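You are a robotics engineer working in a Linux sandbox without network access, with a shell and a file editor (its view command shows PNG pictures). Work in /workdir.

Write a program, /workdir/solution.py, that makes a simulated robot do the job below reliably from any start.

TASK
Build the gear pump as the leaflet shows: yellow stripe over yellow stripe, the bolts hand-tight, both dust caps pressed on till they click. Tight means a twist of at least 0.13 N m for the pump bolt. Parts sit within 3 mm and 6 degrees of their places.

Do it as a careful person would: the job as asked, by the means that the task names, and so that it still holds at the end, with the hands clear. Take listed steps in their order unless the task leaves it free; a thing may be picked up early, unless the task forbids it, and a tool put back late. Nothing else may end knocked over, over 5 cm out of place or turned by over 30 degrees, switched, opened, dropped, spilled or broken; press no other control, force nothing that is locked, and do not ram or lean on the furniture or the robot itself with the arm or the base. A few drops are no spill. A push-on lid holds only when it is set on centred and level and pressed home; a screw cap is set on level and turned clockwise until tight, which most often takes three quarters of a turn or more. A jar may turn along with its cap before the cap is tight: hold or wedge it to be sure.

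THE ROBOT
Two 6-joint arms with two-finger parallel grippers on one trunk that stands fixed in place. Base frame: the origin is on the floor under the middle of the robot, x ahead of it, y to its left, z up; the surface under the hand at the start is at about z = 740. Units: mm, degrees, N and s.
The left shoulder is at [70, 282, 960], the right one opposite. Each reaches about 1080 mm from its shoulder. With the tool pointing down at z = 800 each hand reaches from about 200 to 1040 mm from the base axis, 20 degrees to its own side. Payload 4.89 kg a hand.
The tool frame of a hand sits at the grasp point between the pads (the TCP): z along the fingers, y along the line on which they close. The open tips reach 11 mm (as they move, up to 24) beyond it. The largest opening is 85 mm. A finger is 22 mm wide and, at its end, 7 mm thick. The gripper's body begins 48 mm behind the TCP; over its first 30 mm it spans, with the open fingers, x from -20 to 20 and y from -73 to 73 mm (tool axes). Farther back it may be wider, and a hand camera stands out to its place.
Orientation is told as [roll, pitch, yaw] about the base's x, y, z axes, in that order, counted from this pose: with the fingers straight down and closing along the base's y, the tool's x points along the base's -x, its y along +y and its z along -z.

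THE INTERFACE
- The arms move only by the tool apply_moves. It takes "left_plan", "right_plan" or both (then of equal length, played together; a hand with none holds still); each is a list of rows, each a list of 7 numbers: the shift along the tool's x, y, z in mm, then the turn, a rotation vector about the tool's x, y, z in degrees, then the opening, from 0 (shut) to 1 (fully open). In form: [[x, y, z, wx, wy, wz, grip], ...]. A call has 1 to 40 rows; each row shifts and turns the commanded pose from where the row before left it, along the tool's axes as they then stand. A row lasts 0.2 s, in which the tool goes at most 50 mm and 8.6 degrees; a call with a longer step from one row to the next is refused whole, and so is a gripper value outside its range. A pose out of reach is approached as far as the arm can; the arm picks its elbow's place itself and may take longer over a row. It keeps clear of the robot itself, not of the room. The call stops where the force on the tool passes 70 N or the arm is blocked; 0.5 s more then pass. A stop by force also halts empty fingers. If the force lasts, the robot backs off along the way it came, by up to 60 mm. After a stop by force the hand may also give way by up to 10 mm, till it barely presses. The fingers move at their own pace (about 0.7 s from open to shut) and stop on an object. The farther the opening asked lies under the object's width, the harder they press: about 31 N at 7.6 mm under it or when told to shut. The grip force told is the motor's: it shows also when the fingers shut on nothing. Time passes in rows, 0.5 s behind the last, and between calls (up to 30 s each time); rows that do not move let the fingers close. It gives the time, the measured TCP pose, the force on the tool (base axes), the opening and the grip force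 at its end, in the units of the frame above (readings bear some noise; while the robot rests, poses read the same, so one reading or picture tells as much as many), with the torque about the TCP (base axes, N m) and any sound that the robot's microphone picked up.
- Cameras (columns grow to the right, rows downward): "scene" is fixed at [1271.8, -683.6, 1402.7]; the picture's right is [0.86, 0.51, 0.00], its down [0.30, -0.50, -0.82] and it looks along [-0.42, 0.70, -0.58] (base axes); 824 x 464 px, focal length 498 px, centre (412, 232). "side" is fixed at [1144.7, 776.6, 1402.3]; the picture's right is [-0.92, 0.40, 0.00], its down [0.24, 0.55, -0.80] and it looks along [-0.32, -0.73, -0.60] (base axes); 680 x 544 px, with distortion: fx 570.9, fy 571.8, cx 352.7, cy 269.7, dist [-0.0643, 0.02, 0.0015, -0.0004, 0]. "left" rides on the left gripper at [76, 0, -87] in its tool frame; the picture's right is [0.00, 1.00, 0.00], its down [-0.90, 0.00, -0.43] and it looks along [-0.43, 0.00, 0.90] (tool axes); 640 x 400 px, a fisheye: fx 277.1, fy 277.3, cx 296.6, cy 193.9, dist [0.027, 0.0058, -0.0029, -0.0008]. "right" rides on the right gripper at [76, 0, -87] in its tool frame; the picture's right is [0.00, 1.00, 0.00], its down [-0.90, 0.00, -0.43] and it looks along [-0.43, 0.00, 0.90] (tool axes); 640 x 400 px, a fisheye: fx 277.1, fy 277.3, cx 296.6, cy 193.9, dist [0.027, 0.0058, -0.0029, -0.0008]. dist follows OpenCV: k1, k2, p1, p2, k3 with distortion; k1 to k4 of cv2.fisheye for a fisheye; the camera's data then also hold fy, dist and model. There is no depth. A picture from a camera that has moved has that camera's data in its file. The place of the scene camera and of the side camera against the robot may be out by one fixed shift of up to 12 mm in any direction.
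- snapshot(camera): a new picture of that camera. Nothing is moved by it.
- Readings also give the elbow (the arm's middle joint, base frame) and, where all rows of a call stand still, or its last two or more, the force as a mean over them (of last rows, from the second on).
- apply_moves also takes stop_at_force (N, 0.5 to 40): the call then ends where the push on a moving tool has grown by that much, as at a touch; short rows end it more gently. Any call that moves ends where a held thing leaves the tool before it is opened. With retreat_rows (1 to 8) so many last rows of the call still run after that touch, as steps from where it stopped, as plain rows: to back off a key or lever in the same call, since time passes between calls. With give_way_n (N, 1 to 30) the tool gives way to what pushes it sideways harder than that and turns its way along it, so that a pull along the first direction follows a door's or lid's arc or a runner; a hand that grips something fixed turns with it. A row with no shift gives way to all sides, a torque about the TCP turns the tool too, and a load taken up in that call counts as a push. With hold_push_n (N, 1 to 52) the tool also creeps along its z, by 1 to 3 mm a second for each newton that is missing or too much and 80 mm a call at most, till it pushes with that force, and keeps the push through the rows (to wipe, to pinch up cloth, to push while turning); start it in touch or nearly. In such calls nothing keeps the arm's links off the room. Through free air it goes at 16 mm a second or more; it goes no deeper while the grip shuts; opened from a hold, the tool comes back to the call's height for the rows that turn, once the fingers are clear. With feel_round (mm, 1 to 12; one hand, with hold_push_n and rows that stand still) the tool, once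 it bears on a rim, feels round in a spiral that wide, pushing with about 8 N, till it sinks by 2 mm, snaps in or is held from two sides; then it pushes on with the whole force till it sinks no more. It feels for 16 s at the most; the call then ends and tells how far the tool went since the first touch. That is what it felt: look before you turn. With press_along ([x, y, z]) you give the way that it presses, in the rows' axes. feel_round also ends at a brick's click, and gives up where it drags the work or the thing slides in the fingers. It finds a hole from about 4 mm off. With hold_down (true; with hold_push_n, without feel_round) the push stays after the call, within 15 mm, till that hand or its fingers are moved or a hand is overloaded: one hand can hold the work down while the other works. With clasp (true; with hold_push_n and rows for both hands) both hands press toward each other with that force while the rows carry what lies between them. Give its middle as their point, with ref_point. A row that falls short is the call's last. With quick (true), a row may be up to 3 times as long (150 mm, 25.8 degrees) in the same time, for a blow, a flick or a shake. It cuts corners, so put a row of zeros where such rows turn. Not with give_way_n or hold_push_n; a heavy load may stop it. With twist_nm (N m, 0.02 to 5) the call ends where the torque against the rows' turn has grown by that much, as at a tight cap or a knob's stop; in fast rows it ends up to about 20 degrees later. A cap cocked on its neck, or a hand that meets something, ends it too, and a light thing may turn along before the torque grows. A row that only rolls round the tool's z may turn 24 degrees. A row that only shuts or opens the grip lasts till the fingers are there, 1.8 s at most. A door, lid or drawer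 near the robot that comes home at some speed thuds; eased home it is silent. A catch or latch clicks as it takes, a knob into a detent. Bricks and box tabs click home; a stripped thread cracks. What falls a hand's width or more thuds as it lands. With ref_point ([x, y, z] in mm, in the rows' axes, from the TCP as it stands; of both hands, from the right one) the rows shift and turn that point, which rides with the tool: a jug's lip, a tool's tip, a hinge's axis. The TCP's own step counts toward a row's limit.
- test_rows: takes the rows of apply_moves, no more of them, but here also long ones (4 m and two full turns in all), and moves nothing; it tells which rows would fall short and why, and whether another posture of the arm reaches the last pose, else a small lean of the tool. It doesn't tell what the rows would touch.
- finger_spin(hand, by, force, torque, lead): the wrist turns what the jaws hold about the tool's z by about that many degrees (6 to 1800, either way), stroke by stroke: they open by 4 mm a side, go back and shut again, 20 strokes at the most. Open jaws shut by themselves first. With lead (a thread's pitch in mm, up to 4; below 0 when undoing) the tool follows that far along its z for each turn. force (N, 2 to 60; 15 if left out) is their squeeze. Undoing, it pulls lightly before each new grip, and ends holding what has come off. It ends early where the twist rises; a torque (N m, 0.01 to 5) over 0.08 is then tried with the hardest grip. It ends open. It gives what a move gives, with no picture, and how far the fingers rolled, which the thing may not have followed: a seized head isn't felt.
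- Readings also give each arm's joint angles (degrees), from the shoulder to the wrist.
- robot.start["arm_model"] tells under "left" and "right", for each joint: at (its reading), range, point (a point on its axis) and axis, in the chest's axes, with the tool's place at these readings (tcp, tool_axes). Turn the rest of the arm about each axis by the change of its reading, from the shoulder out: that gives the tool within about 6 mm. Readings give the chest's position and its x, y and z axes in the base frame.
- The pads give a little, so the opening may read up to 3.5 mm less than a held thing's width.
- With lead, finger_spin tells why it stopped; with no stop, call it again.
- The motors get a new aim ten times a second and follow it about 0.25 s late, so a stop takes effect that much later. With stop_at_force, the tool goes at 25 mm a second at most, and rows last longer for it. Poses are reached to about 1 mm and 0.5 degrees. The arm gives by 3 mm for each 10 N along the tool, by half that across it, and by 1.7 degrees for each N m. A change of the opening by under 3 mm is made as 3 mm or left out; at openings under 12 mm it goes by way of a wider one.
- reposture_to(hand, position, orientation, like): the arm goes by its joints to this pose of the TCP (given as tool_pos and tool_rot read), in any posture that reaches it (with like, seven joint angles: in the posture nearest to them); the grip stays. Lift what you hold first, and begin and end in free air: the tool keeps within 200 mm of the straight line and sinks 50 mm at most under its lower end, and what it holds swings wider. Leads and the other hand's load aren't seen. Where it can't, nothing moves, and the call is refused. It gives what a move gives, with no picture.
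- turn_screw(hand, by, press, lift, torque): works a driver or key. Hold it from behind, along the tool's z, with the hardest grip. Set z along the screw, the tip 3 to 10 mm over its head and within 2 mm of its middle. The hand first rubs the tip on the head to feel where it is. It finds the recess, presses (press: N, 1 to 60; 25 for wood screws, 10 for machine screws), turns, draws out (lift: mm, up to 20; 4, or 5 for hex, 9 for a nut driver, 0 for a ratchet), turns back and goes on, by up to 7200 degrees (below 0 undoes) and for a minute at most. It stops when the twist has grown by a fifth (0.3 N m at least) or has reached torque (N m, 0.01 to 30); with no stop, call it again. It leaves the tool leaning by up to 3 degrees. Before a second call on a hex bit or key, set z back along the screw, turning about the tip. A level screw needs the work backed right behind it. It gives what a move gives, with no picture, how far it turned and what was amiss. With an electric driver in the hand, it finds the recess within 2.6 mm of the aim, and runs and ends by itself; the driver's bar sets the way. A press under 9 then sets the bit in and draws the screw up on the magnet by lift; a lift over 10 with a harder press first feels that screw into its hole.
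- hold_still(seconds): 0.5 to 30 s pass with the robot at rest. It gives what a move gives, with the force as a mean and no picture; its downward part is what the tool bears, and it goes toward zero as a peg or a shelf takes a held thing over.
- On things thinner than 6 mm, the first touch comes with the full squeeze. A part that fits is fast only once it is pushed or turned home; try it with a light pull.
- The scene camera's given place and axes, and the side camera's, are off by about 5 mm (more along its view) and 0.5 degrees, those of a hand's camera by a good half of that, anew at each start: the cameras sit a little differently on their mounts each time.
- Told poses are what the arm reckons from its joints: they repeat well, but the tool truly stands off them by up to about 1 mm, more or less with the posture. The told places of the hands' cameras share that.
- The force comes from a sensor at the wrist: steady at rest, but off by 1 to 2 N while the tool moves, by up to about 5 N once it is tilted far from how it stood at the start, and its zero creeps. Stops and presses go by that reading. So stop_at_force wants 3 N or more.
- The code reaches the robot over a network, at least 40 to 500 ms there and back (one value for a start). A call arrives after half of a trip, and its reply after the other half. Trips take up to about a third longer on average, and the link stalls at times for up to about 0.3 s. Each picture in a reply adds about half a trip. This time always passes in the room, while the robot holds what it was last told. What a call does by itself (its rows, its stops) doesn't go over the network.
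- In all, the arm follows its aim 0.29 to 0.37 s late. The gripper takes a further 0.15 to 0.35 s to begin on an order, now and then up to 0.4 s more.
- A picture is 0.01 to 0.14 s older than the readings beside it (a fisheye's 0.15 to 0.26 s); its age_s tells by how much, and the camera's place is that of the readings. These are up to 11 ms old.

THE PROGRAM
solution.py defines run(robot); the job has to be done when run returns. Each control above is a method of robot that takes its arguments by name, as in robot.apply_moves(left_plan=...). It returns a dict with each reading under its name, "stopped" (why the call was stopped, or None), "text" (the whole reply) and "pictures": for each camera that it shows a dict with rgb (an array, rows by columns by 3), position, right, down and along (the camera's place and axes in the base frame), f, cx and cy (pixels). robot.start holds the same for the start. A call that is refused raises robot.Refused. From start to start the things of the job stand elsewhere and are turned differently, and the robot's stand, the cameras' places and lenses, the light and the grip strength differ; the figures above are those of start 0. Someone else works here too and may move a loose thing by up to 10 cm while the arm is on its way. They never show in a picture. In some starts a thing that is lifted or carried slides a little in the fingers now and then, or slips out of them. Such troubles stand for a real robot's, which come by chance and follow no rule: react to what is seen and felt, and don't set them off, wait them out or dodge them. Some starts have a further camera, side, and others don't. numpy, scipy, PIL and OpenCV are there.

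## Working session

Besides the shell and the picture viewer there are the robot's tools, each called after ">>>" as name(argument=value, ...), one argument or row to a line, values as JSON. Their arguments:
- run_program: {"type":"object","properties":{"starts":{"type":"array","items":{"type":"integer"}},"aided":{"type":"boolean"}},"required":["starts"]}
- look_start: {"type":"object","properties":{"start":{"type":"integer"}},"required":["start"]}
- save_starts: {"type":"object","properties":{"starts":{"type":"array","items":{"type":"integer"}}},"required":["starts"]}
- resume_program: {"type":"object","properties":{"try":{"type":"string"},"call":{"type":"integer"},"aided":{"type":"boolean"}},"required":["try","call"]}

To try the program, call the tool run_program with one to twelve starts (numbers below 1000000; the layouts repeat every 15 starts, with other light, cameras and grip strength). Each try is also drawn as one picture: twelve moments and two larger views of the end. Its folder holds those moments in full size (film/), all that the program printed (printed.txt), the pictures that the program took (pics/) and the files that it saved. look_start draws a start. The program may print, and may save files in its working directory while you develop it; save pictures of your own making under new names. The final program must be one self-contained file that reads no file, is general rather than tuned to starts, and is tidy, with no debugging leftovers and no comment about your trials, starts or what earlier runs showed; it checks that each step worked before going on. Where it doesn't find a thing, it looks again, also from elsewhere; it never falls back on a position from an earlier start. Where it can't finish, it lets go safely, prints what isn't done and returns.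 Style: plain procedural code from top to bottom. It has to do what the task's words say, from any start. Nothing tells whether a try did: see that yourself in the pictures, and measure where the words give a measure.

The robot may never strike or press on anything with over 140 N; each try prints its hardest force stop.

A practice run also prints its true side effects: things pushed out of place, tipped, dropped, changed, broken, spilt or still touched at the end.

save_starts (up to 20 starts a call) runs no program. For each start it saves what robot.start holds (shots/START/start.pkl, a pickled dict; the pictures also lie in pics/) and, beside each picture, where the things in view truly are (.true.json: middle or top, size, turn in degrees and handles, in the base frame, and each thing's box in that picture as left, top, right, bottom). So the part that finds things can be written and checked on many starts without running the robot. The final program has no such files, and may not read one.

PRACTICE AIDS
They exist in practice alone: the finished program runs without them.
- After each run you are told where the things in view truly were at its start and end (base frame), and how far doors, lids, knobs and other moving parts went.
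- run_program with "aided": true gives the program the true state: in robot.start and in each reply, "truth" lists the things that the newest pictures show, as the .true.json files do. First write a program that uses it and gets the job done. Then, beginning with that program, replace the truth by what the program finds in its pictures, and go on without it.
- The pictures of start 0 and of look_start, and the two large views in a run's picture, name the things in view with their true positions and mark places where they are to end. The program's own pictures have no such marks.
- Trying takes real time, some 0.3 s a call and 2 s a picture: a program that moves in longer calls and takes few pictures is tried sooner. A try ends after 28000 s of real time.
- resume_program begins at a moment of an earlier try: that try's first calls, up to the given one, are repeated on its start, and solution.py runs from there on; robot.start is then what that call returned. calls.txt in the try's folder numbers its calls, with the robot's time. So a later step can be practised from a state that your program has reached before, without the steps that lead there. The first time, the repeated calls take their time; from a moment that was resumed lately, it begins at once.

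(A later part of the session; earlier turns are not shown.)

```bash
cd /workdir; cat src/20_motion.py src/50_grips.py
```

```text
# ---------------------------------------------------------------- talking to the robot

def note(reply):
    world["reply"] = reply
    world["sounds"] += str(reply.get("heard", ""))
    return reply


def tool_pose(hand):
    reply = world["reply"]
    pose = frame(reply[hand + "_tool_pos"])
    pose[:3, :3] = Rotation.from_euler("xyz", reply[hand + "_tool_rot"], degrees=True).as_matrix()
    return pose @ DOWN


def opening(hand):
    return world["reply"][hand + "_width"]


def play(hand, poses, **options):
    """Runs the commanded pose through these poses. Gives False where the robot stopped early."""
    for first in range(0, len(poses), 40):
        way = np.array([world["aim"][hand], *poses[first:first + 40]])
        steps = inverse(way[:-1]) @ way[1:]
        rows = np.c_[steps[:, :3, 3], turn_of(steps), np.full(len(steps), min(world["grip"][hand] / 85, 1))]
        reply = note(world["robot"].apply_moves(**{hand + "_plan": rows.tolist()}, **options))
        world["aim"][hand], reached = way[-1], tool_pose(hand)
        if reply["stopped"] or "hold_push_n" in options:
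            line = unit(way[-1, :3, 3] - way[0, :3, 3])
            on_line = shifted(way[-1], line * ((reached - way[-1])[:3, 3] @ line))
            distance, angle = gap(on_line, reached)
            world["aim"][hand] = on_line if "stop_at_force" in options and distance < 1.5 and angle < 2 else reached
        if "blocked" in str(reply["stopped"]):
            raise Trouble("the arm was blocked")
        if reply["stopped"]:
            return False
    return True


def take_up_drift(hand):
    """In free air: draws the reckoned commanded pose toward the measured one."""
    aim, reached = world["aim"][hand], tool_pose(hand)
    distance, angle = gap(aim, reached)
    share = 1.0 if distance > 1.5 or angle > 1.2 else 0.4
    world["aim"][hand] = shifted(aim @ frame(turn=share * turn_of(inverse(aim) @ reached)), share * (reached - aim)[:3, 3])


def glide(hand, pose, step=15.0):
    """A straight move through free air."""
    if not play(hand, between(world["aim"][hand], pose, step)):
        raise Trouble("the arm was stopped on its way")
    take_up_drift(hand)


def feel(hand, pose, push, step=3.0):
    """A straight move that ends at a touch. Gives the distance that is left."""
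    start = world["aim"][hand]
    play(hand, between(start, pose, step), stop_at_force=push)
    return (pose - tool_pose(hand))[:3, 3] @ unit((pose - start)[:3, 3])


def press(hand, poses, push, **options):
    """Runs through these poses while pushing straight down."""
    play(hand, poses, hold_push_n=push, press_along=(-world["aim"][hand][2, :3]).tolist(), **options)


def set_grip(hand, width):
    world["grip"][hand] = width
    play(hand, [world["aim"][hand]])


def obstacles(hand, *spared):
    """What this hand has to keep clear of, the other arm's resting place included."""
    idle_arm = make_thing("arm", flat(400, -530 * SIDE[hand], 1060), [slab(None, 700, 300, 0, 450)])
    return others(world["held"] and world["held"]["thing"], *spared) + [idle_arm]


def carried_balls(hand):
    """Balls that enclose the hand and what it holds."""
    held = world["held"]
    if not held:
        return np.vstack([hand_balls(opening(hand)), hand_balls(world["grip"][hand])])
    skin = carry(held["pose"], skin_of(held["thing"]["kind"]))
    return np.vstack([hand_balls(opening(hand)), np.c_[skin, np.zeros(len(skin))]])


def travel(hand, goal):
    """Takes the hand to a pose round everything, slowly at both ends. The other arm makes room first."""
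    if world["busy"] not in (None, hand):
        park(world["busy"])
    world["busy"] = hand
    route = find_route(hand, world["aim"][hand], goal, carried_balls(hand), obstacles(hand), bool(world["held"]))
    if route is None:
        raise Trouble("no free way for the arm")
    distance, angle = gap(route[:-1], route[1:])
    gone = np.cumsum(distance)
    pace, turn_pace = (18, 6) if world["held"] else (36, 7.5)
    rows = np.cumsum(np.maximum(distance / np.minimum(pace, 8 + 0.35 * np.minimum(gone, gone[-1] - gone)), angle / turn_pace))
    chosen = [route[0]] + [route[1:][rows <= row][-1] for row in np.arange(1, rows[-1]) if rows[0] <= row] + [goal]
    if not play(hand, [pose for a, b in zip(chosen, chosen[1:]) for pose in between(a, b, 48, 8.4)]):
        raise Trouble("the arm was stopped on its way")
    take_up_drift(hand)
    distance, angle = gap(world["aim"][hand], goal)
    if distance > 15 or angle > 8:
        raise Trouble("the arm fell short")
    if distance > 1.5 or angle > 1.2:
        glide(hand, goal)


def park(hand):
    travel(hand, flat(600, 520 * SIDE[hand], 1090) @ DOWN)
    world["busy"] = None


def easiest(hand, poses, width, extra=0.0):
    """The tool pose that is least awkward and near at hand, with its cost."""
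    with np.errstate(invalid="ignore"):
        far = np.nan_to_num(abs(joints_for(hand, poses) - joints_for(hand, world["aim"][hand])).max(1))
    cost = strain(hand, poses, width, obstacles(hand)) + far / 400 + extra
    return poses[np.argmin(cost)], cost.min()


def look(hand):
    note(world["robot"].hold_still(seconds=0.5))
    picture = world["robot"].snapshot(camera=hand)["pictures"][hand]
    return make_view(hand, picture, tool_pose(hand), opening(hand))


def slant_of(poses, point):
    """The tangent of the angle from the vertical under which the hand's camera sees a point given in the tool's frame."""
    ray = poses[..., :3, :3] @ (np.array(point) - CAMERA_PLACE)
    return length(ray[..., :2]) / np.maximum(-ray[..., 2], 1)


def viewpoint(hand, point, distance, views):
    """A tool pose for a steep look at a point, unlike those of these views, with its cost."""
    poses = np.array([shifted(pointing(yaw, tilt), point) @ frame((0, 0, -distance))
                      for yaw in range(0, 360, 15) for tilt in (-55, -45, -35, -25, -12, 0, 15, 30)])
    rays = unit(poses[:, :3, :3] @ CAMERA_PLACE + poses[:, :3, 3] - point)
    alike = sum(3 * np.maximum(1 - length(rays - unit(eye_of(view) - point)) / 0.7, 0) for view in views)
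    return easiest(hand, poses, world["grip"][hand], slant_of(poses, (0, 0, distance)) ** 2 + alike)


def looks_at(point, distance, count, hands=SIDE):
    """Views of a point from unlike sides, each by whichever of these hands has the better one."""
    views = []
    for _ in range(count):
        pose, cost, hand = min(((*viewpoint(hand, point, distance, views), hand) for hand in hands),
                               key=lambda choice: choice[1] + 1.5 * (choice[2] != world["busy"]))
        if not np.isfinite(cost):
            raise Trouble("no place to look from")
        travel(hand, pose)
        views.append(look(hand))
    return views


# ---------------------------------------------------------------- grips

STAND_OFF = 55.0
LEAFLET_LEEWAY = 32.0


def tips_at(place, tilt, low, width, lead=None):
    """The tool pose whose tilted fingertips reach down to low over a place, their middle lead ahead of it."""
    lead = np.clip(tilt / 5, -11, 11) if lead is None else lead
    middle = (lead * np.cos(np.radians(tilt)), 0, low + 11 * abs(np.sin(np.radians(tilt))))
    return place @ shifted(pointing(0, tilt), middle) @ frame((0, 0, -tip_reach(width)))


def make_grip(place, tilt, low, width, spare, cost=0.0, final=True, lead=None):
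    """A grip in the part's frame; final says that it is fit for putting the part into the pump."""
    return {"tool": tips_at(place, tilt, low, width, lead), "width": width, "open": width + spare, "release": width + spare,
            "final": final, "cost": cost + 0.5 * (tilt / 45) ** 2 + 1.5 * (spare < 8)}


def both_ways(*tilts):
    return sorted({sign * tilt for tilt in tilts for sign in (1, -1)})


def clear_of(kind, grips):
    """The grips whose open fingers keep clear of the part itself."""
    part = [make_thing(kind, np.eye(4))]
    return [grip for grip in grips if distance_to(part, carry(grip["tool"], hand_balls(grip["open"])[:, :3])).min() > 1.2]


def plate_grips(kind):
    """Across the plate; and, only to fetch it from afar, by the housing's end wall or by a port of the cover."""
    width, low = HOLDS[kind]
    grips = [make_grip(flat(x, 0, 0, yaw), tilt, low, width, spare, (x / 20) ** 2, abs(x) < 20) for spare in (9, 5)
             for yaw in (0, 180) for x in (0, -13, 13, -30, 30) for tilt in both_ways(0, 10, 20, 28, 36, 45, 55)]
    if kind == "housing":
        grips += [make_grip(flat(x, 0, 0, yaw), tilt, 13, 22.3, 9, 3.0, False)
                  for x in (-42.8, 42.8) for yaw in (90, 270) for tilt in both_ways(30, 36, 42, 47, 52)]
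    return grips + clear_of(kind, [make_grip(flat(*port["middle"][:2], 0, yaw), tilt, 29.5, 2 * port["corner"], 9, 2.0, False)
                                   for port in PIECES[kind][2:] for yaw in range(0, 360, 15) for tilt in both_ways(20, 33, 44, 54)])


def skew_grips(kind):
    """Askew on a long lying part: the shutting fingers swing it round to where a straight grip reaches it."""
    bench, grips = inverse(resting(kind, "lying")), []
    for station, skew, yaw, tilt in itertools.product((8, -12), both_ways(20, 38, 56), (0, 180), both_ways(20, 33, 43, 52)):
        grip = make_grip(bench @ flat(station, 0, 0, yaw + skew), tilt, 1.5, PIECES[kind][0]["corner"] * 2, 6 + 0.6 * abs(skew), 4.0, False)
        grips.append(dict(grip, swing=bench @ turned(resting(kind, "lying"), skew * UP, (station, 0, 0))))
    return clear_of(kind, grips)


def lying_grips(kind):
    """Leaning along a lying part. To fetch a bolt, also lower on its shank, rolled round it, or by its two ends."""
    bench, height, grips = inverse(resting(kind, "lying")), height_of(kind), []
    radius = max(piece["half"][0] for piece in PIECES[kind])
    for lean, (yaw, sign) in itertools.product((-55, -45, -30, -15, 0, 15, 30, 38, 45, 52, 60), ((0, -1), (180, 1))):
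        cost = ((lean - 50) / 40) ** 2 if lean > 0 else 1.0
        if kind != "bolt":
            station = height / 2 - {"dowel": 13, "idler gear": 7, "drive gear": 7}.get(kind, 4)
            grips.append(make_grip(bench @ flat(station, 0, 0, yaw), sign * lean, max(radius - 7, 1.5), HOLDS[kind][0], 14, cost, kind not in CAPS))
            continue
        station = np.interp(lean, (30, 45, 60), (10, 5.5, -5.5))
        for back, roll, spare in itertools.product((0, 10, 22), (0, -13, 13), (12, 7)):
            low = 1.5 + (12 + spare / 2) * abs(np.sin(np.radians(roll)))
            if back < 15 or not roll:
                place = frame(turn=(0, 0, roll)) @ bench @ flat(station - back, 0, 0, yaw)
                grip = make_grip(place, sign * lean, low, 10, spare, cost + back / 10 + abs(roll) / 10, lean >= 0 and not roll and back < 15)
                grips.append(dict(grip, release=28))
    if kind == "bolt":
        grips += [make_grip(bench @ flat(0, 0, 0, yaw), tilt, 1.5, 76, 9, 3.0, False)
                  for yaw in (90, 270) for tilt in both_ways(0, 12, 22, 30, 38, 46, 55)]
    return grips + (skew_grips(kind) if kind in ("bolt", "dowel") else [])


@functools.cache
def grips_for(kind, way):
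    if kind in PLATES or way == "lying":
        return plate_grips(kind) if kind in PLATES else lying_grips(kind)
    width, low = HOLDS[kind]
    bench = inverse(resting(kind, way))
    return ([make_grip(bench, tilt, low, width, spare, 0.0, way == "upright")
             for spare in (12, 7) for tilt in both_ways(0, 10, 20, 28, 36, 44, 52, 60)]
            + [make_grip(bench, tilt, low + 1, width, 12, 3.0, False, 3) for tilt in (38, 43, 47, 51, 55)])


def same_poses(kind, way, pose):
    """All poses that put the part in the same place."""
    if way != "lying" and kind not in PLATES:
        return np.array([pose @ flat(0, 0, 0, yaw) for yaw in np.arange(0, 360, 7.5)])
    if kind in ("wear plate", "housing", "bushing", "dowel"):
        return np.array([pose, turned(pose, 180 * UP, carry(pose, height_of(kind) / 2 * UP))])
    return pose[None]


def tool_costs(hand, tools, widths, things, clearings):
    """The strain of an array of tool poses, with one width for each column, and of the poses by which they are left."""
    costs = np.full(tools.shape[:2], np.inf)
    for width in set(widths):
        which = np.equal(widths, width)
        poses = tools[:, which].reshape(-1, 4, 4)
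        cost = strain(hand, poses, width, things)
        for clearing in clearings:
            able = np.isfinite(cost)
            cost[able] += 0.3 * strain(hand, clearing(poses[able]), width, things)
        costs[:, which] = cost.reshape(len(tools), -1)
    return costs


def bench_costs(hand, poses, grips, things):
    """For each pose of a loose part and each grip, the cost of picking it up or setting it down so."""
    tools = poses[:, None] @ np.array([grip["tool"] for grip in grips])
    clearings = [lambda tool: tool @ frame((0, 0, -STAND_OFF)), lambda tool: tool @ frame((0, 0, -20)), lambda tool: raised(tool, 8)]
    return (tool_costs(hand, tools, [grip["open"] for grip in grips], things, clearings)
            + np.minimum(0.2 * slant_of(tools, (0, 0, 20)) ** 2, 2) + [grip["cost"] for grip in grips])


def release_lift(step, grip):
    """How far over its seat a part is let go, so that the fingertips stay clear of what is built."""
    deck = max((thing["pose"] @ frame(thing["pieces"][0]["middle"]))[2, 3] + thing["pieces"][0]["half"][2]
               for thing in named("base", *PLATES) if thing["fitted"] or thing["kind"] == "base")
    lift = deck + 2 - carry(grip["tool"], finger_balls(grip["width"])[0][:, :3])[:, 2].min() - BENCH - step[1][2]
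    return lift if lift > 3 else 0.0


def seat_pose(hand, step):
    """Where a part belongs, as this hand reckons. What goes on the cover follows the cover's play."""
    return world["pump"][hand] @ (world["cover shift"] if step[2] > 120 else np.eye(4)) @ frame(step[1])


def pump_costs(hand, step, grips, things):
    """For each grip the best pose of the part in the pump, and the cost of putting it there."""
    seats, rise = same_poses(step[0], "upright", seat_pose(hand, step)), step[2] - step[1][2]
    lifts = np.array([release_lift(step, grip) for grip in grips])
    fit = (lifts < rise - 5) & [grip["final"] for grip in grips]
    costs = np.full((len(seats), len(grips)), np.inf)
    if fit.any():
        tools = seats[:, None] @ np.array([grip["tool"] for grip in grips])[fit]
        widths = np.array([grip["release"] for grip in grips])[fit]
        costs[:, fit] = tool_costs(hand, shifted(tools, lifts[fit, None] * UP), widths, things, [lambda tool: raised(tool, 15)])
        costs[:, fit] += 0.3 * tool_costs(hand, raised(tools, rise + 12), widths, things, [])
    return seats[costs.argmin(0)], costs.min(0)


# ---------------------------------------------------------------- planning a move

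def pick_options(thing, spared=(), added=()):
    """The ways to pick a part up, the best first. Those like one that failed count for less."""
    grips, poses, options = grips_for(thing["kind"], thing["way"]), same_poses(thing["kind"], thing["way"], thing["pose"]), []
    tools = poses[:, None] @ np.array([grip["tool"] for grip in grips])
    for hand in SIDE:
        costs = bench_costs(hand, poses, grips, obstacles(hand, thing, *spared) + list(added))
        for tool in world["failed"]:
            costs += 1.5 * (sum(gap(tools.reshape(-1, 4, 4), tool)) < 25).reshape(costs.shape)
        options += [{"hand": hand, "grip": grip, "from": poses[column.argmin()], "cost": column.min() + 0.2 * (hand != world["busy"])}
                    for grip, column in zip(grips, costs.T) if np.isfinite(column.min())]
    return sorted(options, key=lambda option: option["cost"])


def least_cost(options):
    return min([np.inf] + [option["cost"] for option in options])


def finished_pump():
    return make_thing("pump", world["pump"]["left"], [slab(None, 108, 58, 42, 139)])


def free_spots(thing, count):
    """Places on the mat with room for this part, spread over the reach of both hands."""
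    places = np.array([(x, y, BENCH + 8) for x in range(620, 921, 25) for y in range(-450, 451, 25)], float)
    room = distance_to(others(thing), places, 150.0) - length(thing["corners"] - thing["middle"]).max()
    places, room = places[room > min(15, room.max() - 10)], room[room > min(15, room.max() - 10)]
    chosen = [np.argmax(room)]
    while len(chosen) < min(count, len(places)):
        chosen.append(np.argmax(length(places[:, None] - places[chosen]).min(1) + 1.5 * np.minimum(room, 50)))
    return places[chosen, :2]


def direct_plans(thing, step, options):
    """The options that lead straight into the pump."""
    plans = []
    for hand in SIDE:
        own = [option for option in options if option["hand"] == hand]
        if own:
            seats, costs = pump_costs(hand, step, [option["grip"] for option in own], obstacles(hand, thing))
            plans += [dict(option, to=seat, way=None, cost=option["cost"] + cost) for option, seat, cost in zip(own, seats, costs)]
    return [plan for plan in plans if np.isfinite(plan["cost"])]


def bench_plans(thing, options):
    """The options that lead to a place on the bench from which a good grip leads on into the pump."""
    kind, step = thing["kind"], next(step for step in world["steps"] if step[0] == thing["kind"])
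    way = "lying" if kind in ("bolt", "dowel") or thing["way"] == "upside down" else thing["way"] if "gear" in kind else "upright"
    yaws = range(0, 360, 30) if kind in PLATES or way == "lying" else [0]
    rests = [flat(x, y, BENCH, yaw) @ resting(kind, way) for x, y in free_spots(thing, 12) for yaw in yaws]
    poses = np.concatenate([same_poses(kind, way, rest)[::2 if len(yaws) == 1 else 1] for rest in rests])
    if way == "lying" != thing["way"]:
        poses = np.array([pose @ flat(0, 0, 0, roll) for pose in poses for roll in (0, 180)])
    grips, onward, plans = grips_for(kind, way), np.full(len(rests), 30.0), []
    for hand in SIDE:
        lasts = pump_costs(hand, step, grips, obstacles(hand, thing))[1]
        best = np.argsort(lasts + [grip["cost"] for grip in grips])[:8]
        costs = bench_costs(hand, poses, [grips[index] for index in best], obstacles(hand, thing) + [finished_pump()])
        onward = np.minimum(onward, (costs + lasts[best]).reshape(len(rests), -1).min(1))
    for hand in SIDE:
        own = [option for option in options if option["hand"] == hand][:8]
        if own:
            costs = bench_costs(hand, poses, [dict(option["grip"], cost=0) for option in own], obstacles(hand, thing))
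            costs += np.repeat(onward, len(poses) // len(rests))[:, None]
            plans += [dict(option, to=poses[best], rest=rests[best * len(rests) // len(poses)], way=way, cost=option["cost"] + cost + 1.5)
                      for option, best, cost in zip(own, costs.argmin(0), costs.min(0))]
    return [plan for plan in plans if np.isfinite(plan["cost"])]


def drag_plans(thing):
    """Ways to draw a plate, under the shut fingertips, to where a grip comes easier."""
    if thing["floor"] > BENCH or thing["kind"] not in PLATES:
        return []
    rim, outward = rim_of(thing["pieces"][0], 20)
    points = carry(thing["pose"], rim - 10 * outward + thing["pieces"][0]["half"][2] * UP)
    tools = np.array([tips_at(flat(x, y, 0, yaw), tilt, z, 0, 11) for x, y, z in points
                      for yaw in range(-80, 81, 8) for tilt in (15, 25, 33, 39, 44, 49, 54)])
    tools = tools[distance_to([thing], hand_balls(0)[:, :3] @ tools[:, :3, :3].swapaxes(1, 2) + tools[:, None, :3, 3]).min(1) > -1.5]
    skin, plans = carry(thing["pose"], skin_of(thing["kind"])), []
    for hand in SIDE:
        things = obstacles(hand, thing)
        costs = bench_costs(hand, tools, [{"tool": np.eye(4), "open": 0, "cost": 0}], things)[:, 0]
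        best = np.argsort(costs)[:min(40, np.isfinite(costs).sum())]
        for shift in [reach * way for way in ring(1, 12) for reach in (30, 60, 110)] if len(best) else []:
            shares = np.linspace(0.15, 1, 6)[:, None]
            along = costs[best] + np.max([strain(hand, shifted(tools[best], part), 0, things) for part in shares * shift], 0)
            room = distance_to(things, skin + shares[:, None] * shift + 8 * UP).min()
            if np.isfinite(along.min()) and room > min(8, distance_to(things, skin + 8 * UP).min() - 1):
                moved = dict(thing, pose=shifted(thing["pose"], shift))
                onward = min(least_cost(pick_options(moved, [thing])), length(middle_of(moved) - shoulder_of(hand)) / 20)
                plans.append({"hand": hand, "tool": tools[best[along.argmin()]], "shift": shift, "onward": onward,
                              "cost": 3 + 0.3 * along.min() + onward})
    return plans


def slide_plans(thing):
    """Ways to slide the leaflet's stand a little along its length, so that an elbow gets past it to a part."""
    stand, plans = named("leaflet", "leaflet foot"), []
    for leaflet, side in itertools.product(stand[1:], (1, -1)):
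        way, edge = side * leaflet["pose"][:3, 0], carry(leaflet["pose"], (-side * 210, 0, 0))
        shift = way * (LEAFLET_LEEWAY - (leaflet["pose"][:3, 3] - leaflet["home"]) @ way)
        moved = [dict(part, pose=shifted(part["pose"], shift)) for part in stand]
        if length(shift) < 10 or distance_to(others(*stand), carry(moved[0]["pose"], skin_of("leaflet foot"))).min() < 3:
            continue
        onward = least_cost(pick_options(thing, stand, moved))
        tools = np.array([shifted(pointing(yaw_of(leaflet["pose"]) + yaw, side * sign * tilt), edge) @ frame((11 * side * sign, 0, -tip_reach(0)))
                          for yaw, sign in ((0, 1), (180, -1)) for tilt in (25, 35, 45, 55)])
        for hand in SIDE:
            costs = (strain(hand, shifted(tools, -15 * way), 0, obstacles(hand))
                     + strain(hand, shifted(tools, shift - 15 * way), 0, obstacles(hand, *stand) + moved))
            plans.append({"hand": hand, "tool": tools[costs.argmin()], "slide": shift, "cost": 4 + 0.3 * costs.min() + onward})
    return plans


def loose(*kinds):
    return [thing for thing in named(*kinds) if not thing["fitted"]]


def plan_move(thing, step):
    """The part to move next and how, so that this one gets into the pump or, with no step, to a handier place."""
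    options = pick_options(thing)
    if least_cost(options) > 9:
        for other in sorted(loose(*COUNTS), key=lambda other: length(middle_of(other) - middle_of(thing)))[1:5]:
            if least_cost(pick_options(thing, [other])) < min(least_cost(options) - 3, 20):
                plans = bench_plans(other, pick_options(other))
                if plans:
                    return other, min(plans, key=lambda plan: plan["cost"])
        plans = drag_plans(thing) + slide_plans(thing)
        if least_cost(plans) < least_cost(options):
            return thing, min(plans, key=lambda plan: plan["cost"])
    plans = direct_plans(thing, step, options) if step else []
    if least_cost(plans) > least_cost(options) + 4 and thing["floor"] < BENCH + 45:
        plans += bench_plans(thing, options)
    return thing, min(plans, key=lambda plan: plan["cost"], default=None)


def gets_out_of_reach(thing):
    """Whether a part will be hard to get at once the pump stands, and had better be fetched now."""
    spared = loose(*COUNTS)
    later = least_cost(pick_options(thing, spared, [finished_pump()]))
    return later > 9 or later > max(5, least_cost(pick_options(thing, spared)) + 2)
```

```bash
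cd /workdir; cat src/60_handling.py src/70_run.py
```

```text
# ---------------------------------------------------------------- taking and leaving

def pose_like(thing, wanted):
    """Of the poses that put a part where it is, the one most like the wanted one."""
    if thing["way"] != "lying" and thing["kind"] not in PLATES:
        return shifted(wanted, (thing["pose"] - wanted)[:3, 3])
    poses = same_poses(thing["kind"], thing["way"], thing["pose"])
    return poses[np.argmin(gap(poses, wanted)[1])]


def draw_back(hand, rise=0.0):
    """Lifts the hand straight by rise, and takes it on to where it has room."""
    start, balls, things = raised(world["aim"][hand], rise), carried_balls(hand), obstacles(hand)
    ways = unit(np.vstack([UP, UP - start[:3, 2], -start[:3, 2], UP + ring(1, 8), 0.12 * UP + ring(1, 12)]))
    reaches = np.arange(0, 61, 4.0)
    poses = np.array([shifted(start, reach * way) for way in ways for reach in reaches])
    joints = joints_for(hand, poses)
    able, joints = within_ranges(joints).reshape(len(ways), -1), np.nan_to_num(joints)
    room = room_at(hand, joints, balls, things).reshape(-1, *able.shape)
    able &= (room >= np.minimum(room[..., :1] - 0.4, 3)).all(0)
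    able[:, 0] = True
    shut_room = room_at(hand, joints, balls if world["held"] else hand_balls(0), things).min(0).reshape(able.shape)
    merit = np.minimum(np.minimum(room.min(0), shut_room), 18) - 0.03 * reaches + 2 * ways[:, 2:]
    goal = poses[np.argmax(np.where(np.cumprod(able, 1), merit, -np.inf))]
    if not play(hand, between(world["aim"][hand], start, 4) + between(start, goal, 5), stop_at_force=16):
        raise Trouble("the hand is caught")
    take_up_drift(hand)


def holds(hand, width):
    return -3.5 < opening(hand) - width < 2.5 and opening(hand) > world["grip"][hand] + 1.5


def close_in(thing, plan):
    """Brings the open fingers round a part, looking twice. Gives False where it has moved too far for the plan."""
    hand, grip = plan["hand"], plan["grip"]
    world["grip"][hand] = grip["open"]
    travel(hand, plan["from"] @ grip["tool"] @ frame((0, 0, -STAND_OFF)))
    for back, nearer in ((STAND_OFF, 22), (22, 0)):
        way = thing["way"]
        if not spot(thing, look(hand)) and back == STAND_OFF and not thing.get("confirmed"):
            log("   not seen", middle_of(thing), true_near(thing))  # DEV
            search_near(thing)
            return False
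        pose = pose_like(thing, plan["from"])
        tool, (distance, angle) = pose @ grip["tool"], gap(pose, plan["from"])
        log("   close in", back, thing["way"], middle_of(thing), "moved %.1f %.1f" % (distance, angle), true_near(thing))  # DEV
        blocked = np.isinf(strain(hand, tool[None], grip["open"], obstacles(hand, thing)))
        if distance > 6 or angle > 12 or blocked or thing["way"] != way:
            if back < STAND_OFF:
                draw_back(hand)
            return False
        lined_up = tool @ frame((0, 0, 4 - back))
        if not play(hand, between(world["aim"][hand], lined_up, 4, 2) + between(lined_up, tool @ frame((0, 0, -nearer)), 4), stop_at_force=6):
            log("   stopped at", (inverse(tool) @ tool_pose(hand))[:3, 3])  # DEV
            if gap(tool_pose(hand), tool)[0] > 3:
                raise Trouble("something is in the fingers' way")
            play(hand, [raised(world["aim"][hand], 1)])
    return True


def pick(thing, plan):
    """Takes a part up and notes how it sits in the fingers. Gives False where the plan has to be made anew."""
    hand, grip = plan["hand"], plan["grip"]
    if not close_in(thing, plan):
        return False
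    set_grip(hand, grip["width"] - 4 if thing["kind"] in CAPS else 0)
    log("   gripped", opening(hand), force_on(hand))  # DEV
    if not holds(hand, grip["width"]):
        if thing.get("confirmed") and opening(hand) < world["grip"][hand] + 2:
            world["ruled out"].append(dict(thing))
        set_grip(hand, grip["open"])
        draw_back(hand)
        search_near(thing)
        raise Trouble("the fingers missed the " + thing["kind"])
    if "swing" in grip:
        thing["pose"] = pose_like(thing, plan["from"]) @ grip["swing"]
        set_grip(hand, grip["open"])
        draw_back(hand)
        return False
    pose, share = fit_resting(thing, [look(hand)], others(thing), 0.7, spans=(3, 2, 1.5))
    log("   fit gripped", (inverse(tool_pose(hand)) @ (pose - thing["pose"]))[:3, 3], "share %.2f" % share)  # DEV
    if share > 0.5:
        thing["pose"] = pose
    place = pose_like(thing, plan["from"])
    slip = inverse(tool_pose(hand)) @ place @ grip["tool"]
    log("   slip", slip[:3, 3], turn_of(slip))  # DEV
    seat = frame(slip[:3, 3] * (1, 0, 1), turn_of(slip) * (0, 1, 0)) @ inverse(grip["tool"])
    rise = 65 + BENCH - thing["floor"] if thing["floor"] > BENCH + 20 else 3
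    world["held"] = {"thing": thing, "pose": seat, "grip": grip, "from": place, "mouth": place[2, 3] + rise}
    draw_back(hand, rise)
    return True


def check_hold(hand):
    """Makes sure that the part is still held, and follows it where it has slid in the fingers."""
    held, view = world["held"], look(hand)
    if not holds(hand, held["grip"]["width"]):
        raise Trouble("the " + held["thing"]["kind"] + " has left the fingers")
    tool, pinch = tool_pose(hand), (0, 0, tip_reach(held["grip"]["width"]) - 8)
    down = -tool[2, :3] * (1, 0, 1)

    def seat_for(numbers):
        return shifted(turned(held["pose"], (0, numbers[3], 0), pinch), numbers[0] * down + (numbers[1], numbers[4], numbers[2]))

    def fit_for(spread, spans):
        return fit_edges(held["thing"], lambda numbers: [(view, tool @ seat_for(numbers))], spread, spans)

    numbers, share = fit_for((0.5, 0.15, 0.15, 0.4, 0.3), (2.5, 2, 1.5))
    wide, wide_share = fit_for((4, 2, 2, 4, 0.3), (10, 7, 5, 3, 2, 1.5))
    log("   in hand", numbers, "%.2f" % share, "wide", wide, "%.2f" % wide_share, "width", opening(hand))  # DEV
    keep_view(view, held["thing"], tool @ seat_for(numbers), "held")  # DEV
    log_true(held["thing"], tool, held["pose"])  # DEV
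    if wide_share > max(share + 0.2, 0.55):
        numbers, share = wide, wide_share
    if share > 0.5:
        held["pose"] = seat_for(numbers * (1, 1, 1, 1, 0))


def drag(thing, plan):
    """Draws a part over the bench under the shut fingertips, unless it has moved since the plan was made."""
    hand, tool, before = plan["hand"], plan["tool"], thing["pose"]
    world["grip"][hand] = 0
    travel(hand, tool @ frame((0, 0, -STAND_OFF)))
    if not spot(thing, look(hand)) and not thing.get("confirmed"):
        return search_near(thing)
    distance, angle = gap(pose_like(thing, before), before)
    log("   drag: moved %.1f %.1f" % (distance, angle), true_near(thing))  # DEV
    if distance > 3 or angle > 4:
        return
    tool = shifted(tool, (pose_like(thing, before) - before)[:3, 3])
    feel(hand, raised(tool, 6) @ frame((0, 0, -4)), 6)
    if abs(feel(hand, raised(world["aim"][hand], -16), 4, 1.5) - 7) > 5:
        raise Trouble("the fingertips missed the " + thing["kind"])
    start = world["aim"][hand]
    press(hand, [start] * 8 + between(start, shifted(start, plan["shift"]), 4), 9)
    thing["pose"] = shifted(thing["pose"], (tool_pose(hand) - start)[:3, 3] * (1, 1, 0))
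    draw_back(hand, 10)
    search_near(thing)


def slide_leaflet(plan):
    """Pushes the leaflet's stand along with the shut fingertips, and looks where it has come to."""
    hand, back, (foot, leaflet) = plan["hand"], -15 * unit(plan["slide"]), named("leaflet", "leaflet foot")
    world["grip"][hand] = 0
    travel(hand, shifted(plan["tool"], back))
    feel(hand, shifted(plan["tool"], plan["slide"]), 20)
    glide(hand, shifted(plan["tool"], back), 6)
    views = looks_at(carry(plan["tool"], (0, 0, tip_reach(0))), 170, 2)
    fits = [fit_resting(dict(leaflet, pose=shifted(leaflet["pose"], share * plan["slide"])), views, others(leaflet), 4, spans=(8, 6, 4, 3, 2))
            for share in (1, 0.5, 0)]
    log("   slid", [((fit[0] - leaflet["pose"])[:3, 3], yaw_of(fit[0]) - yaw_of(leaflet["pose"]), fit[1]) for fit in fits])  # DEV
    leaflet["pose"] = max(fits, key=lambda fit: fit[1])[0]
    foot["pose"] = leaflet["pose"] @ inverse(frame(*LEAFLET_ON_FOOT))


def let_go(hand, pose, width):
    thing, world["held"] = world["held"]["thing"], None
    thing["pose"] = pose
    set_grip(hand, width)
    draw_back(hand)


def set_down(hand, pose, rise=0.0):
    """Sets the held part down in this pose; rise is the depth of the hole that it goes into."""
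    held = world["held"]
    travel(hand, raised(pose, rise + 12) @ inverse(held["pose"]))
    if not work_in(hand, pose, 8 if rise < 10 else 4, 4):
        raise Trouble("the " + held["thing"]["kind"] + " could not be set down")
    let_go(hand, pose, held["grip"]["open"])


# ---------------------------------------------------------------- fitting

def force_on(hand):
    return np.array(world["reply"][hand + "_wrist_force"])


def circle(hand, radius, about):
    """One round under a light push, with a slight twist about a point."""
    centre = raised(world["aim"][hand], -2.2)
    rounds = zip(ring(radius, 10), ring(0.4 * radius, 5).tolist() * 2)
    poses = [shifted(turned(centre, twist[1] * UP, about), shift) for shift, twist in rounds]
    play(hand, [centre, *poses, poses[0], centre, raised(centre, 2.2)])


def work_in(hand, goal, slack, beyond):
    """Lowers the held part to a pose under a light push, and feels for the way wherever it catches."""
    held, tries, level, hanging = world["held"], 0, np.inf, force_on(hand)
    kind, tool = held["thing"]["kind"], raised(goal, -beyond) @ inverse(held["pose"])
    while tries < 5:
        glide(hand, shifted(tool, (world["aim"][hand] - tool)[2, 3] * UP), 1.5)
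        left = feel(hand, tool, 5, 1.0 if kind in PLATES else 1.6) - beyond
        log("   felt left %.1f" % left, "force", force_on(hand) - hanging, "moment", np.array(world["reply"][hand + "_moment"]), "off", (tool_pose(hand) - tool)[:2, 3], world["reply"]["stopped"])  # DEV
        if not holds(hand, held["grip"]["width"]):
            raise Trouble("the " + kind + " has left the fingers")
        if left < slack:
            return True
        tries, level = 0 if left < level - 2 else tries + 1, min(level, left)
        about = carry(tool @ held["pose"], (0, 0, 0))
        if kind == "drive gear" and abs(left - 22) < 5:
            glide(hand, raised(world["aim"][hand], 3))
            tool = turned(tool, (9, -18, 27, -36, 13, 9)[tries] * UP, about)
        elif kind not in PLATES and tries in (0, 2):
            press(hand, [world["aim"][hand]] * 2, 9, feel_round=3 + tries)
            log("   feel_round", (tool_pose(hand) - tool)[:3, 3], {k: v for k, v in world["reply"].items() if not k.startswith(("left", "right", "chest", "text", "pictures", "truth"))})  # DEV
            if (tool_pose(hand) - tool)[2, 3] - beyond < left - 2:
                tool = shifted(tool, (tool_pose(hand) - tool)[:3, 3] * (1, 1, 0))
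                if (tool_pose(hand) - tool)[2, 3] - beyond < slack:
                    return True
            else:
                glide(hand, raised(world["aim"][hand], 4))
        else:
            circle(hand, 0.8 + 0.45 * tries, about)
            side = (force_on(hand) - hanging) * (1, 1, 0)
            log("   circle", (tool_pose(hand) - tool)[:3, 3], force_on(hand) - hanging)  # DEV
            tool = shifted(tool, np.clip(side / 6, -0.6, 0.6))
    return False


def insert(step, plan):
    """Puts the held part into its place in the pump and lets go."""
    hand, held, rise = plan["hand"], world["held"], step[2] - step[1][2]
    seat, lift = plan["to"], release_lift(step, plan["grip"])
    travel(hand, raised(seat, rise + 13) @ inverse(held["pose"]))
    held["mouth"] = seat[2, 3] + rise + 8
    for _ in range(3):
        check_hold(hand)
        glide(hand, raised(seat, rise + 5) @ inverse(held["pose"]), 4)
        if work_in(hand, raised(seat, lift), 2.5 if lift else 3.5, 0 if lift else 3):
            held["thing"].update(fitted=True, way="upright")
            return let_go(hand, seat, plan["grip"]["release"])
        feel(hand, raised(seat, rise + 13) @ inverse(held["pose"]), 16)
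    raise Trouble("the " + step[0] + " does not go in")


def over_part(step, width, low, tilts, yaws, leads=0.0):
    """Takes the handier hand, with this opening, over a fitted part. Gives it, and its pose with the tips at low."""
    choices = []
    for hand in SIDE:
        places = [(seat_pose(hand, step) @ flat(0, 0, 0, yaw), tilt) for yaw in yaws for tilt in both_ways(*tilts)]
        poses = np.array([tips_at(place, tilt, low + 12, width, leads * np.sign(tilt)) for place, tilt in places])
        extra = np.array([abs(tilt) / 10 for _, tilt in places])
        if step[0] == "bolt":
            extra = 5 * extra + np.nan_to_num(joints_for(hand, poses)[:, 5] / 60) ** 2
        pose, cost = easiest(hand, poses, width, extra)
        choices.append((cost + 1.2 * (hand != world["busy"]), hand, pose))
    cost, hand, pose = min(choices)
    if np.isinf(cost):
        raise Trouble("the " + step[0] + " is out of reach")
    world["grip"][hand] = width
    travel(hand, pose)
    return hand, raised(pose, -12)


def touch_top(step):
    """Feels how far over its due height a fitted part's top stands, and rubs it down where it is caught."""
    kind = step[0]
    top = PIECES[kind][0]["half"][2] * 2 if kind in PLATES else height_of(kind)
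    width, yaws = (48, (0, 180)) if kind in PLATES else (15 * (kind == "bushing"), range(0, 360, 15))
    hand, tool = over_part(step, width, top, (0, 3, 6, 9, 14), yaws, 8.0)
    for radius in (1.0, 1.8, 2.5, 0):
        over = feel(hand, raised(tool, -10), 5, 1.6) - 10
        log("   touch", hand, "over %.1f" % over)  # DEV
        if over < 2.2 or not radius:
            return hand, tool, over
        circle(hand, radius, tool[:3, 3])


def follow_cover(thing):
    """Measures how the cover sits within its play. Gives whether its stripe lies over the base's."""
    hand, seat = world["busy"], seat_pose(world["busy"], STEPS[10])
    views = looks_at(carry(seat, (0, 0, 28)), 75, 1, [hand])
    pose, share = fit_resting(dict(thing, pose=seat), views, others(thing), 1.0, 0.3, (4, 3, 2, 1.5))
    keep_view(views[0], thing, pose, "cover")  # DEV
    shift = inverse(seat) @ pose
    log("   cover", shift[:3, 3], turn_of(shift), "share %.2f" % share)  # DEV
    if share > 0.5:
        world["cover shift"] = flat(*shift[:2, 3], 0, yaw_of(shift))


def tighten(step):
    """Turns a bolt that stands in its hole till the twist rises. The fingertips stay level with its head's last place."""
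    hand, tool = over_part(step, 29, height_of("bolt") - BOLT_TRAVEL - 6, (0, 2, 4), range(0, 360, 15))
    log("   spin tilt %.1f" % np.degrees(np.arccos(-tool[2, 2])), joints_for(hand, tool))  # DEV
    stopped = None
    for _ in range(6):
        if "twist" not in str(stopped):
            set_grip(hand, 29)
            glide(hand, raised(tool, max((tool_pose(hand) - tool)[2, 3], 2)), 4)
            if feel(hand, tool, 6, 2) > 2:
                raise Trouble("the fingers do not get round the bolt")
            reply = note(world["robot"].finger_spin(hand=hand, by=600, torque=0.3, lead=0.1))
            world["aim"][hand], world["grip"][hand], stopped = tool_pose(hand), opening(hand), reply["stopped"]
            log("   spin", (tool_pose(hand) - tool)[:3, 3], opening(hand), reply[hand + "_moment"], {k: v for k, v in reply.items() if not k.startswith(("left", "right", "chest", "text", "pictures", "truth"))})  # DEV
    set_grip(hand, 29)
    draw_back(hand, 10)
    return "twist" in str(stopped)


def press_home(hand, tool):
    """Presses on a cap, harder and harder, till it snaps."""
    for push in (25, 38, 52):
        if "snap" not in world["sounds"]:
            if push < 40:
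                feel(hand, raised(tool, -25), push, 1.5)
            else:
                press(hand, [world["aim"][hand]] * 10, push)
            log("   pressed", push, (tool_pose(hand) - tool)[2, 3], force_on(hand), world["sounds"])  # DEV
    return "snap" in world["sounds"]


# ---------------------------------------------------------------- the job

def recover():
    """Brings the working hand back to a known state, empty and in free air. A held part is put back."""
    hand, held = world["busy"], world["held"]
    if hand is None:
        return
    world["aim"][hand] = tool_pose(hand)
    if held and holds(hand, held["grip"]["width"]):
        draw_back(hand, max(held["mouth"] - (tool_pose(hand) @ held["pose"])[2, 3], 0))
        return set_down(hand, held["from"], 60 + BENCH - held["from"][2, 3] if held["thing"]["floor"] > BENCH + 20 else 0)
    world["held"] = None
    if held:
        under = (tool_pose(hand) @ held["pose"] - held["from"])[:3, 3] * (1, 1, 0)
        held["thing"]["pose"] = shifted(held["from"], under)
    draw_back(hand)
    if held:
        search_near(held["thing"])


def attempt(action, *arguments):
    """Gives the action's result, or False after a trouble, from which it recovers."""
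    try:
        return action(*arguments)
    except (Trouble, world["robot"].Refused) as trouble:
        print("Trying again:", trouble)
        log_trouble()  # DEV
    for _ in range(3):
        try:
            recover()
            return False
        except (Trouble, world["robot"].Refused) as trouble:
            print("Trying again:", trouble)
            log_trouble()  # DEV
    raise Trouble("the hand could not be freed")


def move_part(thing, step):
    """One move toward getting this part into the pump or, with no step, to a handier place. Gives whether it is in."""
    moved, plan = plan_move(thing, step)
    if not plan:
        search_near(thing)
        raise Trouble("no grip on the " + thing["kind"])
    if "slide" in plan:
        log("  plan slide", middle_of(moved), plan["hand"], plan["slide"], "cost %.1f" % plan["cost"])  # DEV
        slide_leaflet(plan)
        return False
    if "shift" in plan:
        log("  plan drag", moved["kind"], middle_of(moved), plan["hand"], plan["shift"], "cost %.1f" % plan["cost"])  # DEV
        drag(moved, plan)
        return False
    log("  plan", moved["kind"], middle_of(moved), plan["hand"], "tilt %.0f" % np.degrees(np.arccos(-(plan["from"] @ plan["grip"]["tool"])[2, 2])), "cost %.1f" % plan["cost"], plan["way"], plan["to"][:3, 3])  # DEV
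    try:
        if not pick(moved, plan):
            return False
        if plan["way"]:
            set_down(plan["hand"], plan["to"])
            moved.update(pose=plan["rest"], way=plan["way"], floor=BENCH, confirmed=False)
            return False
        insert(step, plan)
        return True
    except Trouble:
        world["failed"].append(plan["from"] @ plan["grip"]["tool"])
        raise


def place_part(step):
    if not loose(step[0]):
        search_everywhere(step[0])
    if not loose(step[0]):
        raise Trouble("no " + step[0] + " is to be seen")
    thing = min(loose(step[0]), key=lambda thing: least_cost(pick_options(thing)))
    return move_part(thing, step) and thing


def finish_part(step, thing):
    """Checks a placed part by touch, and tightens or presses it. One that is not there is searched for."""
    kind = step[0]
    hand, tool, over = touch_top(step)
    sunk = BOLT_TRAVEL if kind == "bolt" else 0
    pressed = kind in CAPS and abs(over) < 4 and press_home(hand, tool)
    draw_back(hand, 4)
    if over < -sunk - 3:
        thing.update(fitted=False, floor=BENCH)
        search_near(thing)
        return False
    if kind in CAPS:
        return pressed
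    if over > 2.2:
        raise Trouble("the " + kind + " stands too high")
    if kind == "bolt":
        tight = tighten(step)
        hand, tool, over = touch_top(step)
        draw_back(hand, 4)
        thing["pose"] = raised(seat_pose(hand, step), over)
        if not tight or over > 1.5 - sunk:
            return False
    if kind in ("cover", "bolt"):
        follow_cover(named("cover")[0])
    return True


def do_step(step):
    world["sounds"], thing = "", None
    for _ in range(14):
        if not (thing and thing["fitted"]):
            thing = attempt(place_part, step)
        if thing and attempt(finish_part, step, thing):
            return
    raise Trouble("too many attempts")


def check_the_map():
    """Looks more closely at the parts that showed only faintly, and for those that did not show."""
    for thing in loose(*COUNTS):
        if thing["floor"] == BENCH and thing["score"] < 0.24:
            attempt(search_near, thing)
    for kind, count in COUNTS.items():
        for _ in range(count - len(named(kind))):
            attempt(search_everywhere, kind)


def fetch_early():
    """Moves to handier places the parts that the growing pump would put out of reach."""
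    for turn in range(12):
        awkward = [thing for thing in loose(*COUNTS) if thing["floor"] == BENCH and gets_out_of_reach(thing)]
        if not awkward:
            return
        attempt(move_part, awkward[turn % len(awkward)], None)


def build():
    learn_the_bench()
    check_the_map()
    fetch_early()
    while world["steps"]:
        do_step(world["steps"][0])
        world["steps"].pop(0)


def run(robot):
    robot = watch(robot)  # DEV
    world.update({"robot": robot, "reply": robot.start, "sounds": "", "busy": None, "held": None, "things": [], "pump": {},
                  "ruled out": [], "searches": 0, "failed": [], "cover shift": np.eye(4), "steps": list(STEPS), "mount": {hand: np.eye(4) for hand in SIDE}})
    world.update(aim={hand: tool_pose(hand) for hand in SIDE}, grip={hand: 85.0 for hand in SIDE})
    try:
        build()
    except (Trouble, robot.Refused) as trouble:
        print("Stopped:", trouble)
        log_trouble()  # DEV
    if world["busy"]:
        attempt(park, world["busy"])
    print("Not done: " + ", ".join(step[0] for step in world["steps"]) if world["steps"] else "The pump is built.")
    summary()  # DEV
```

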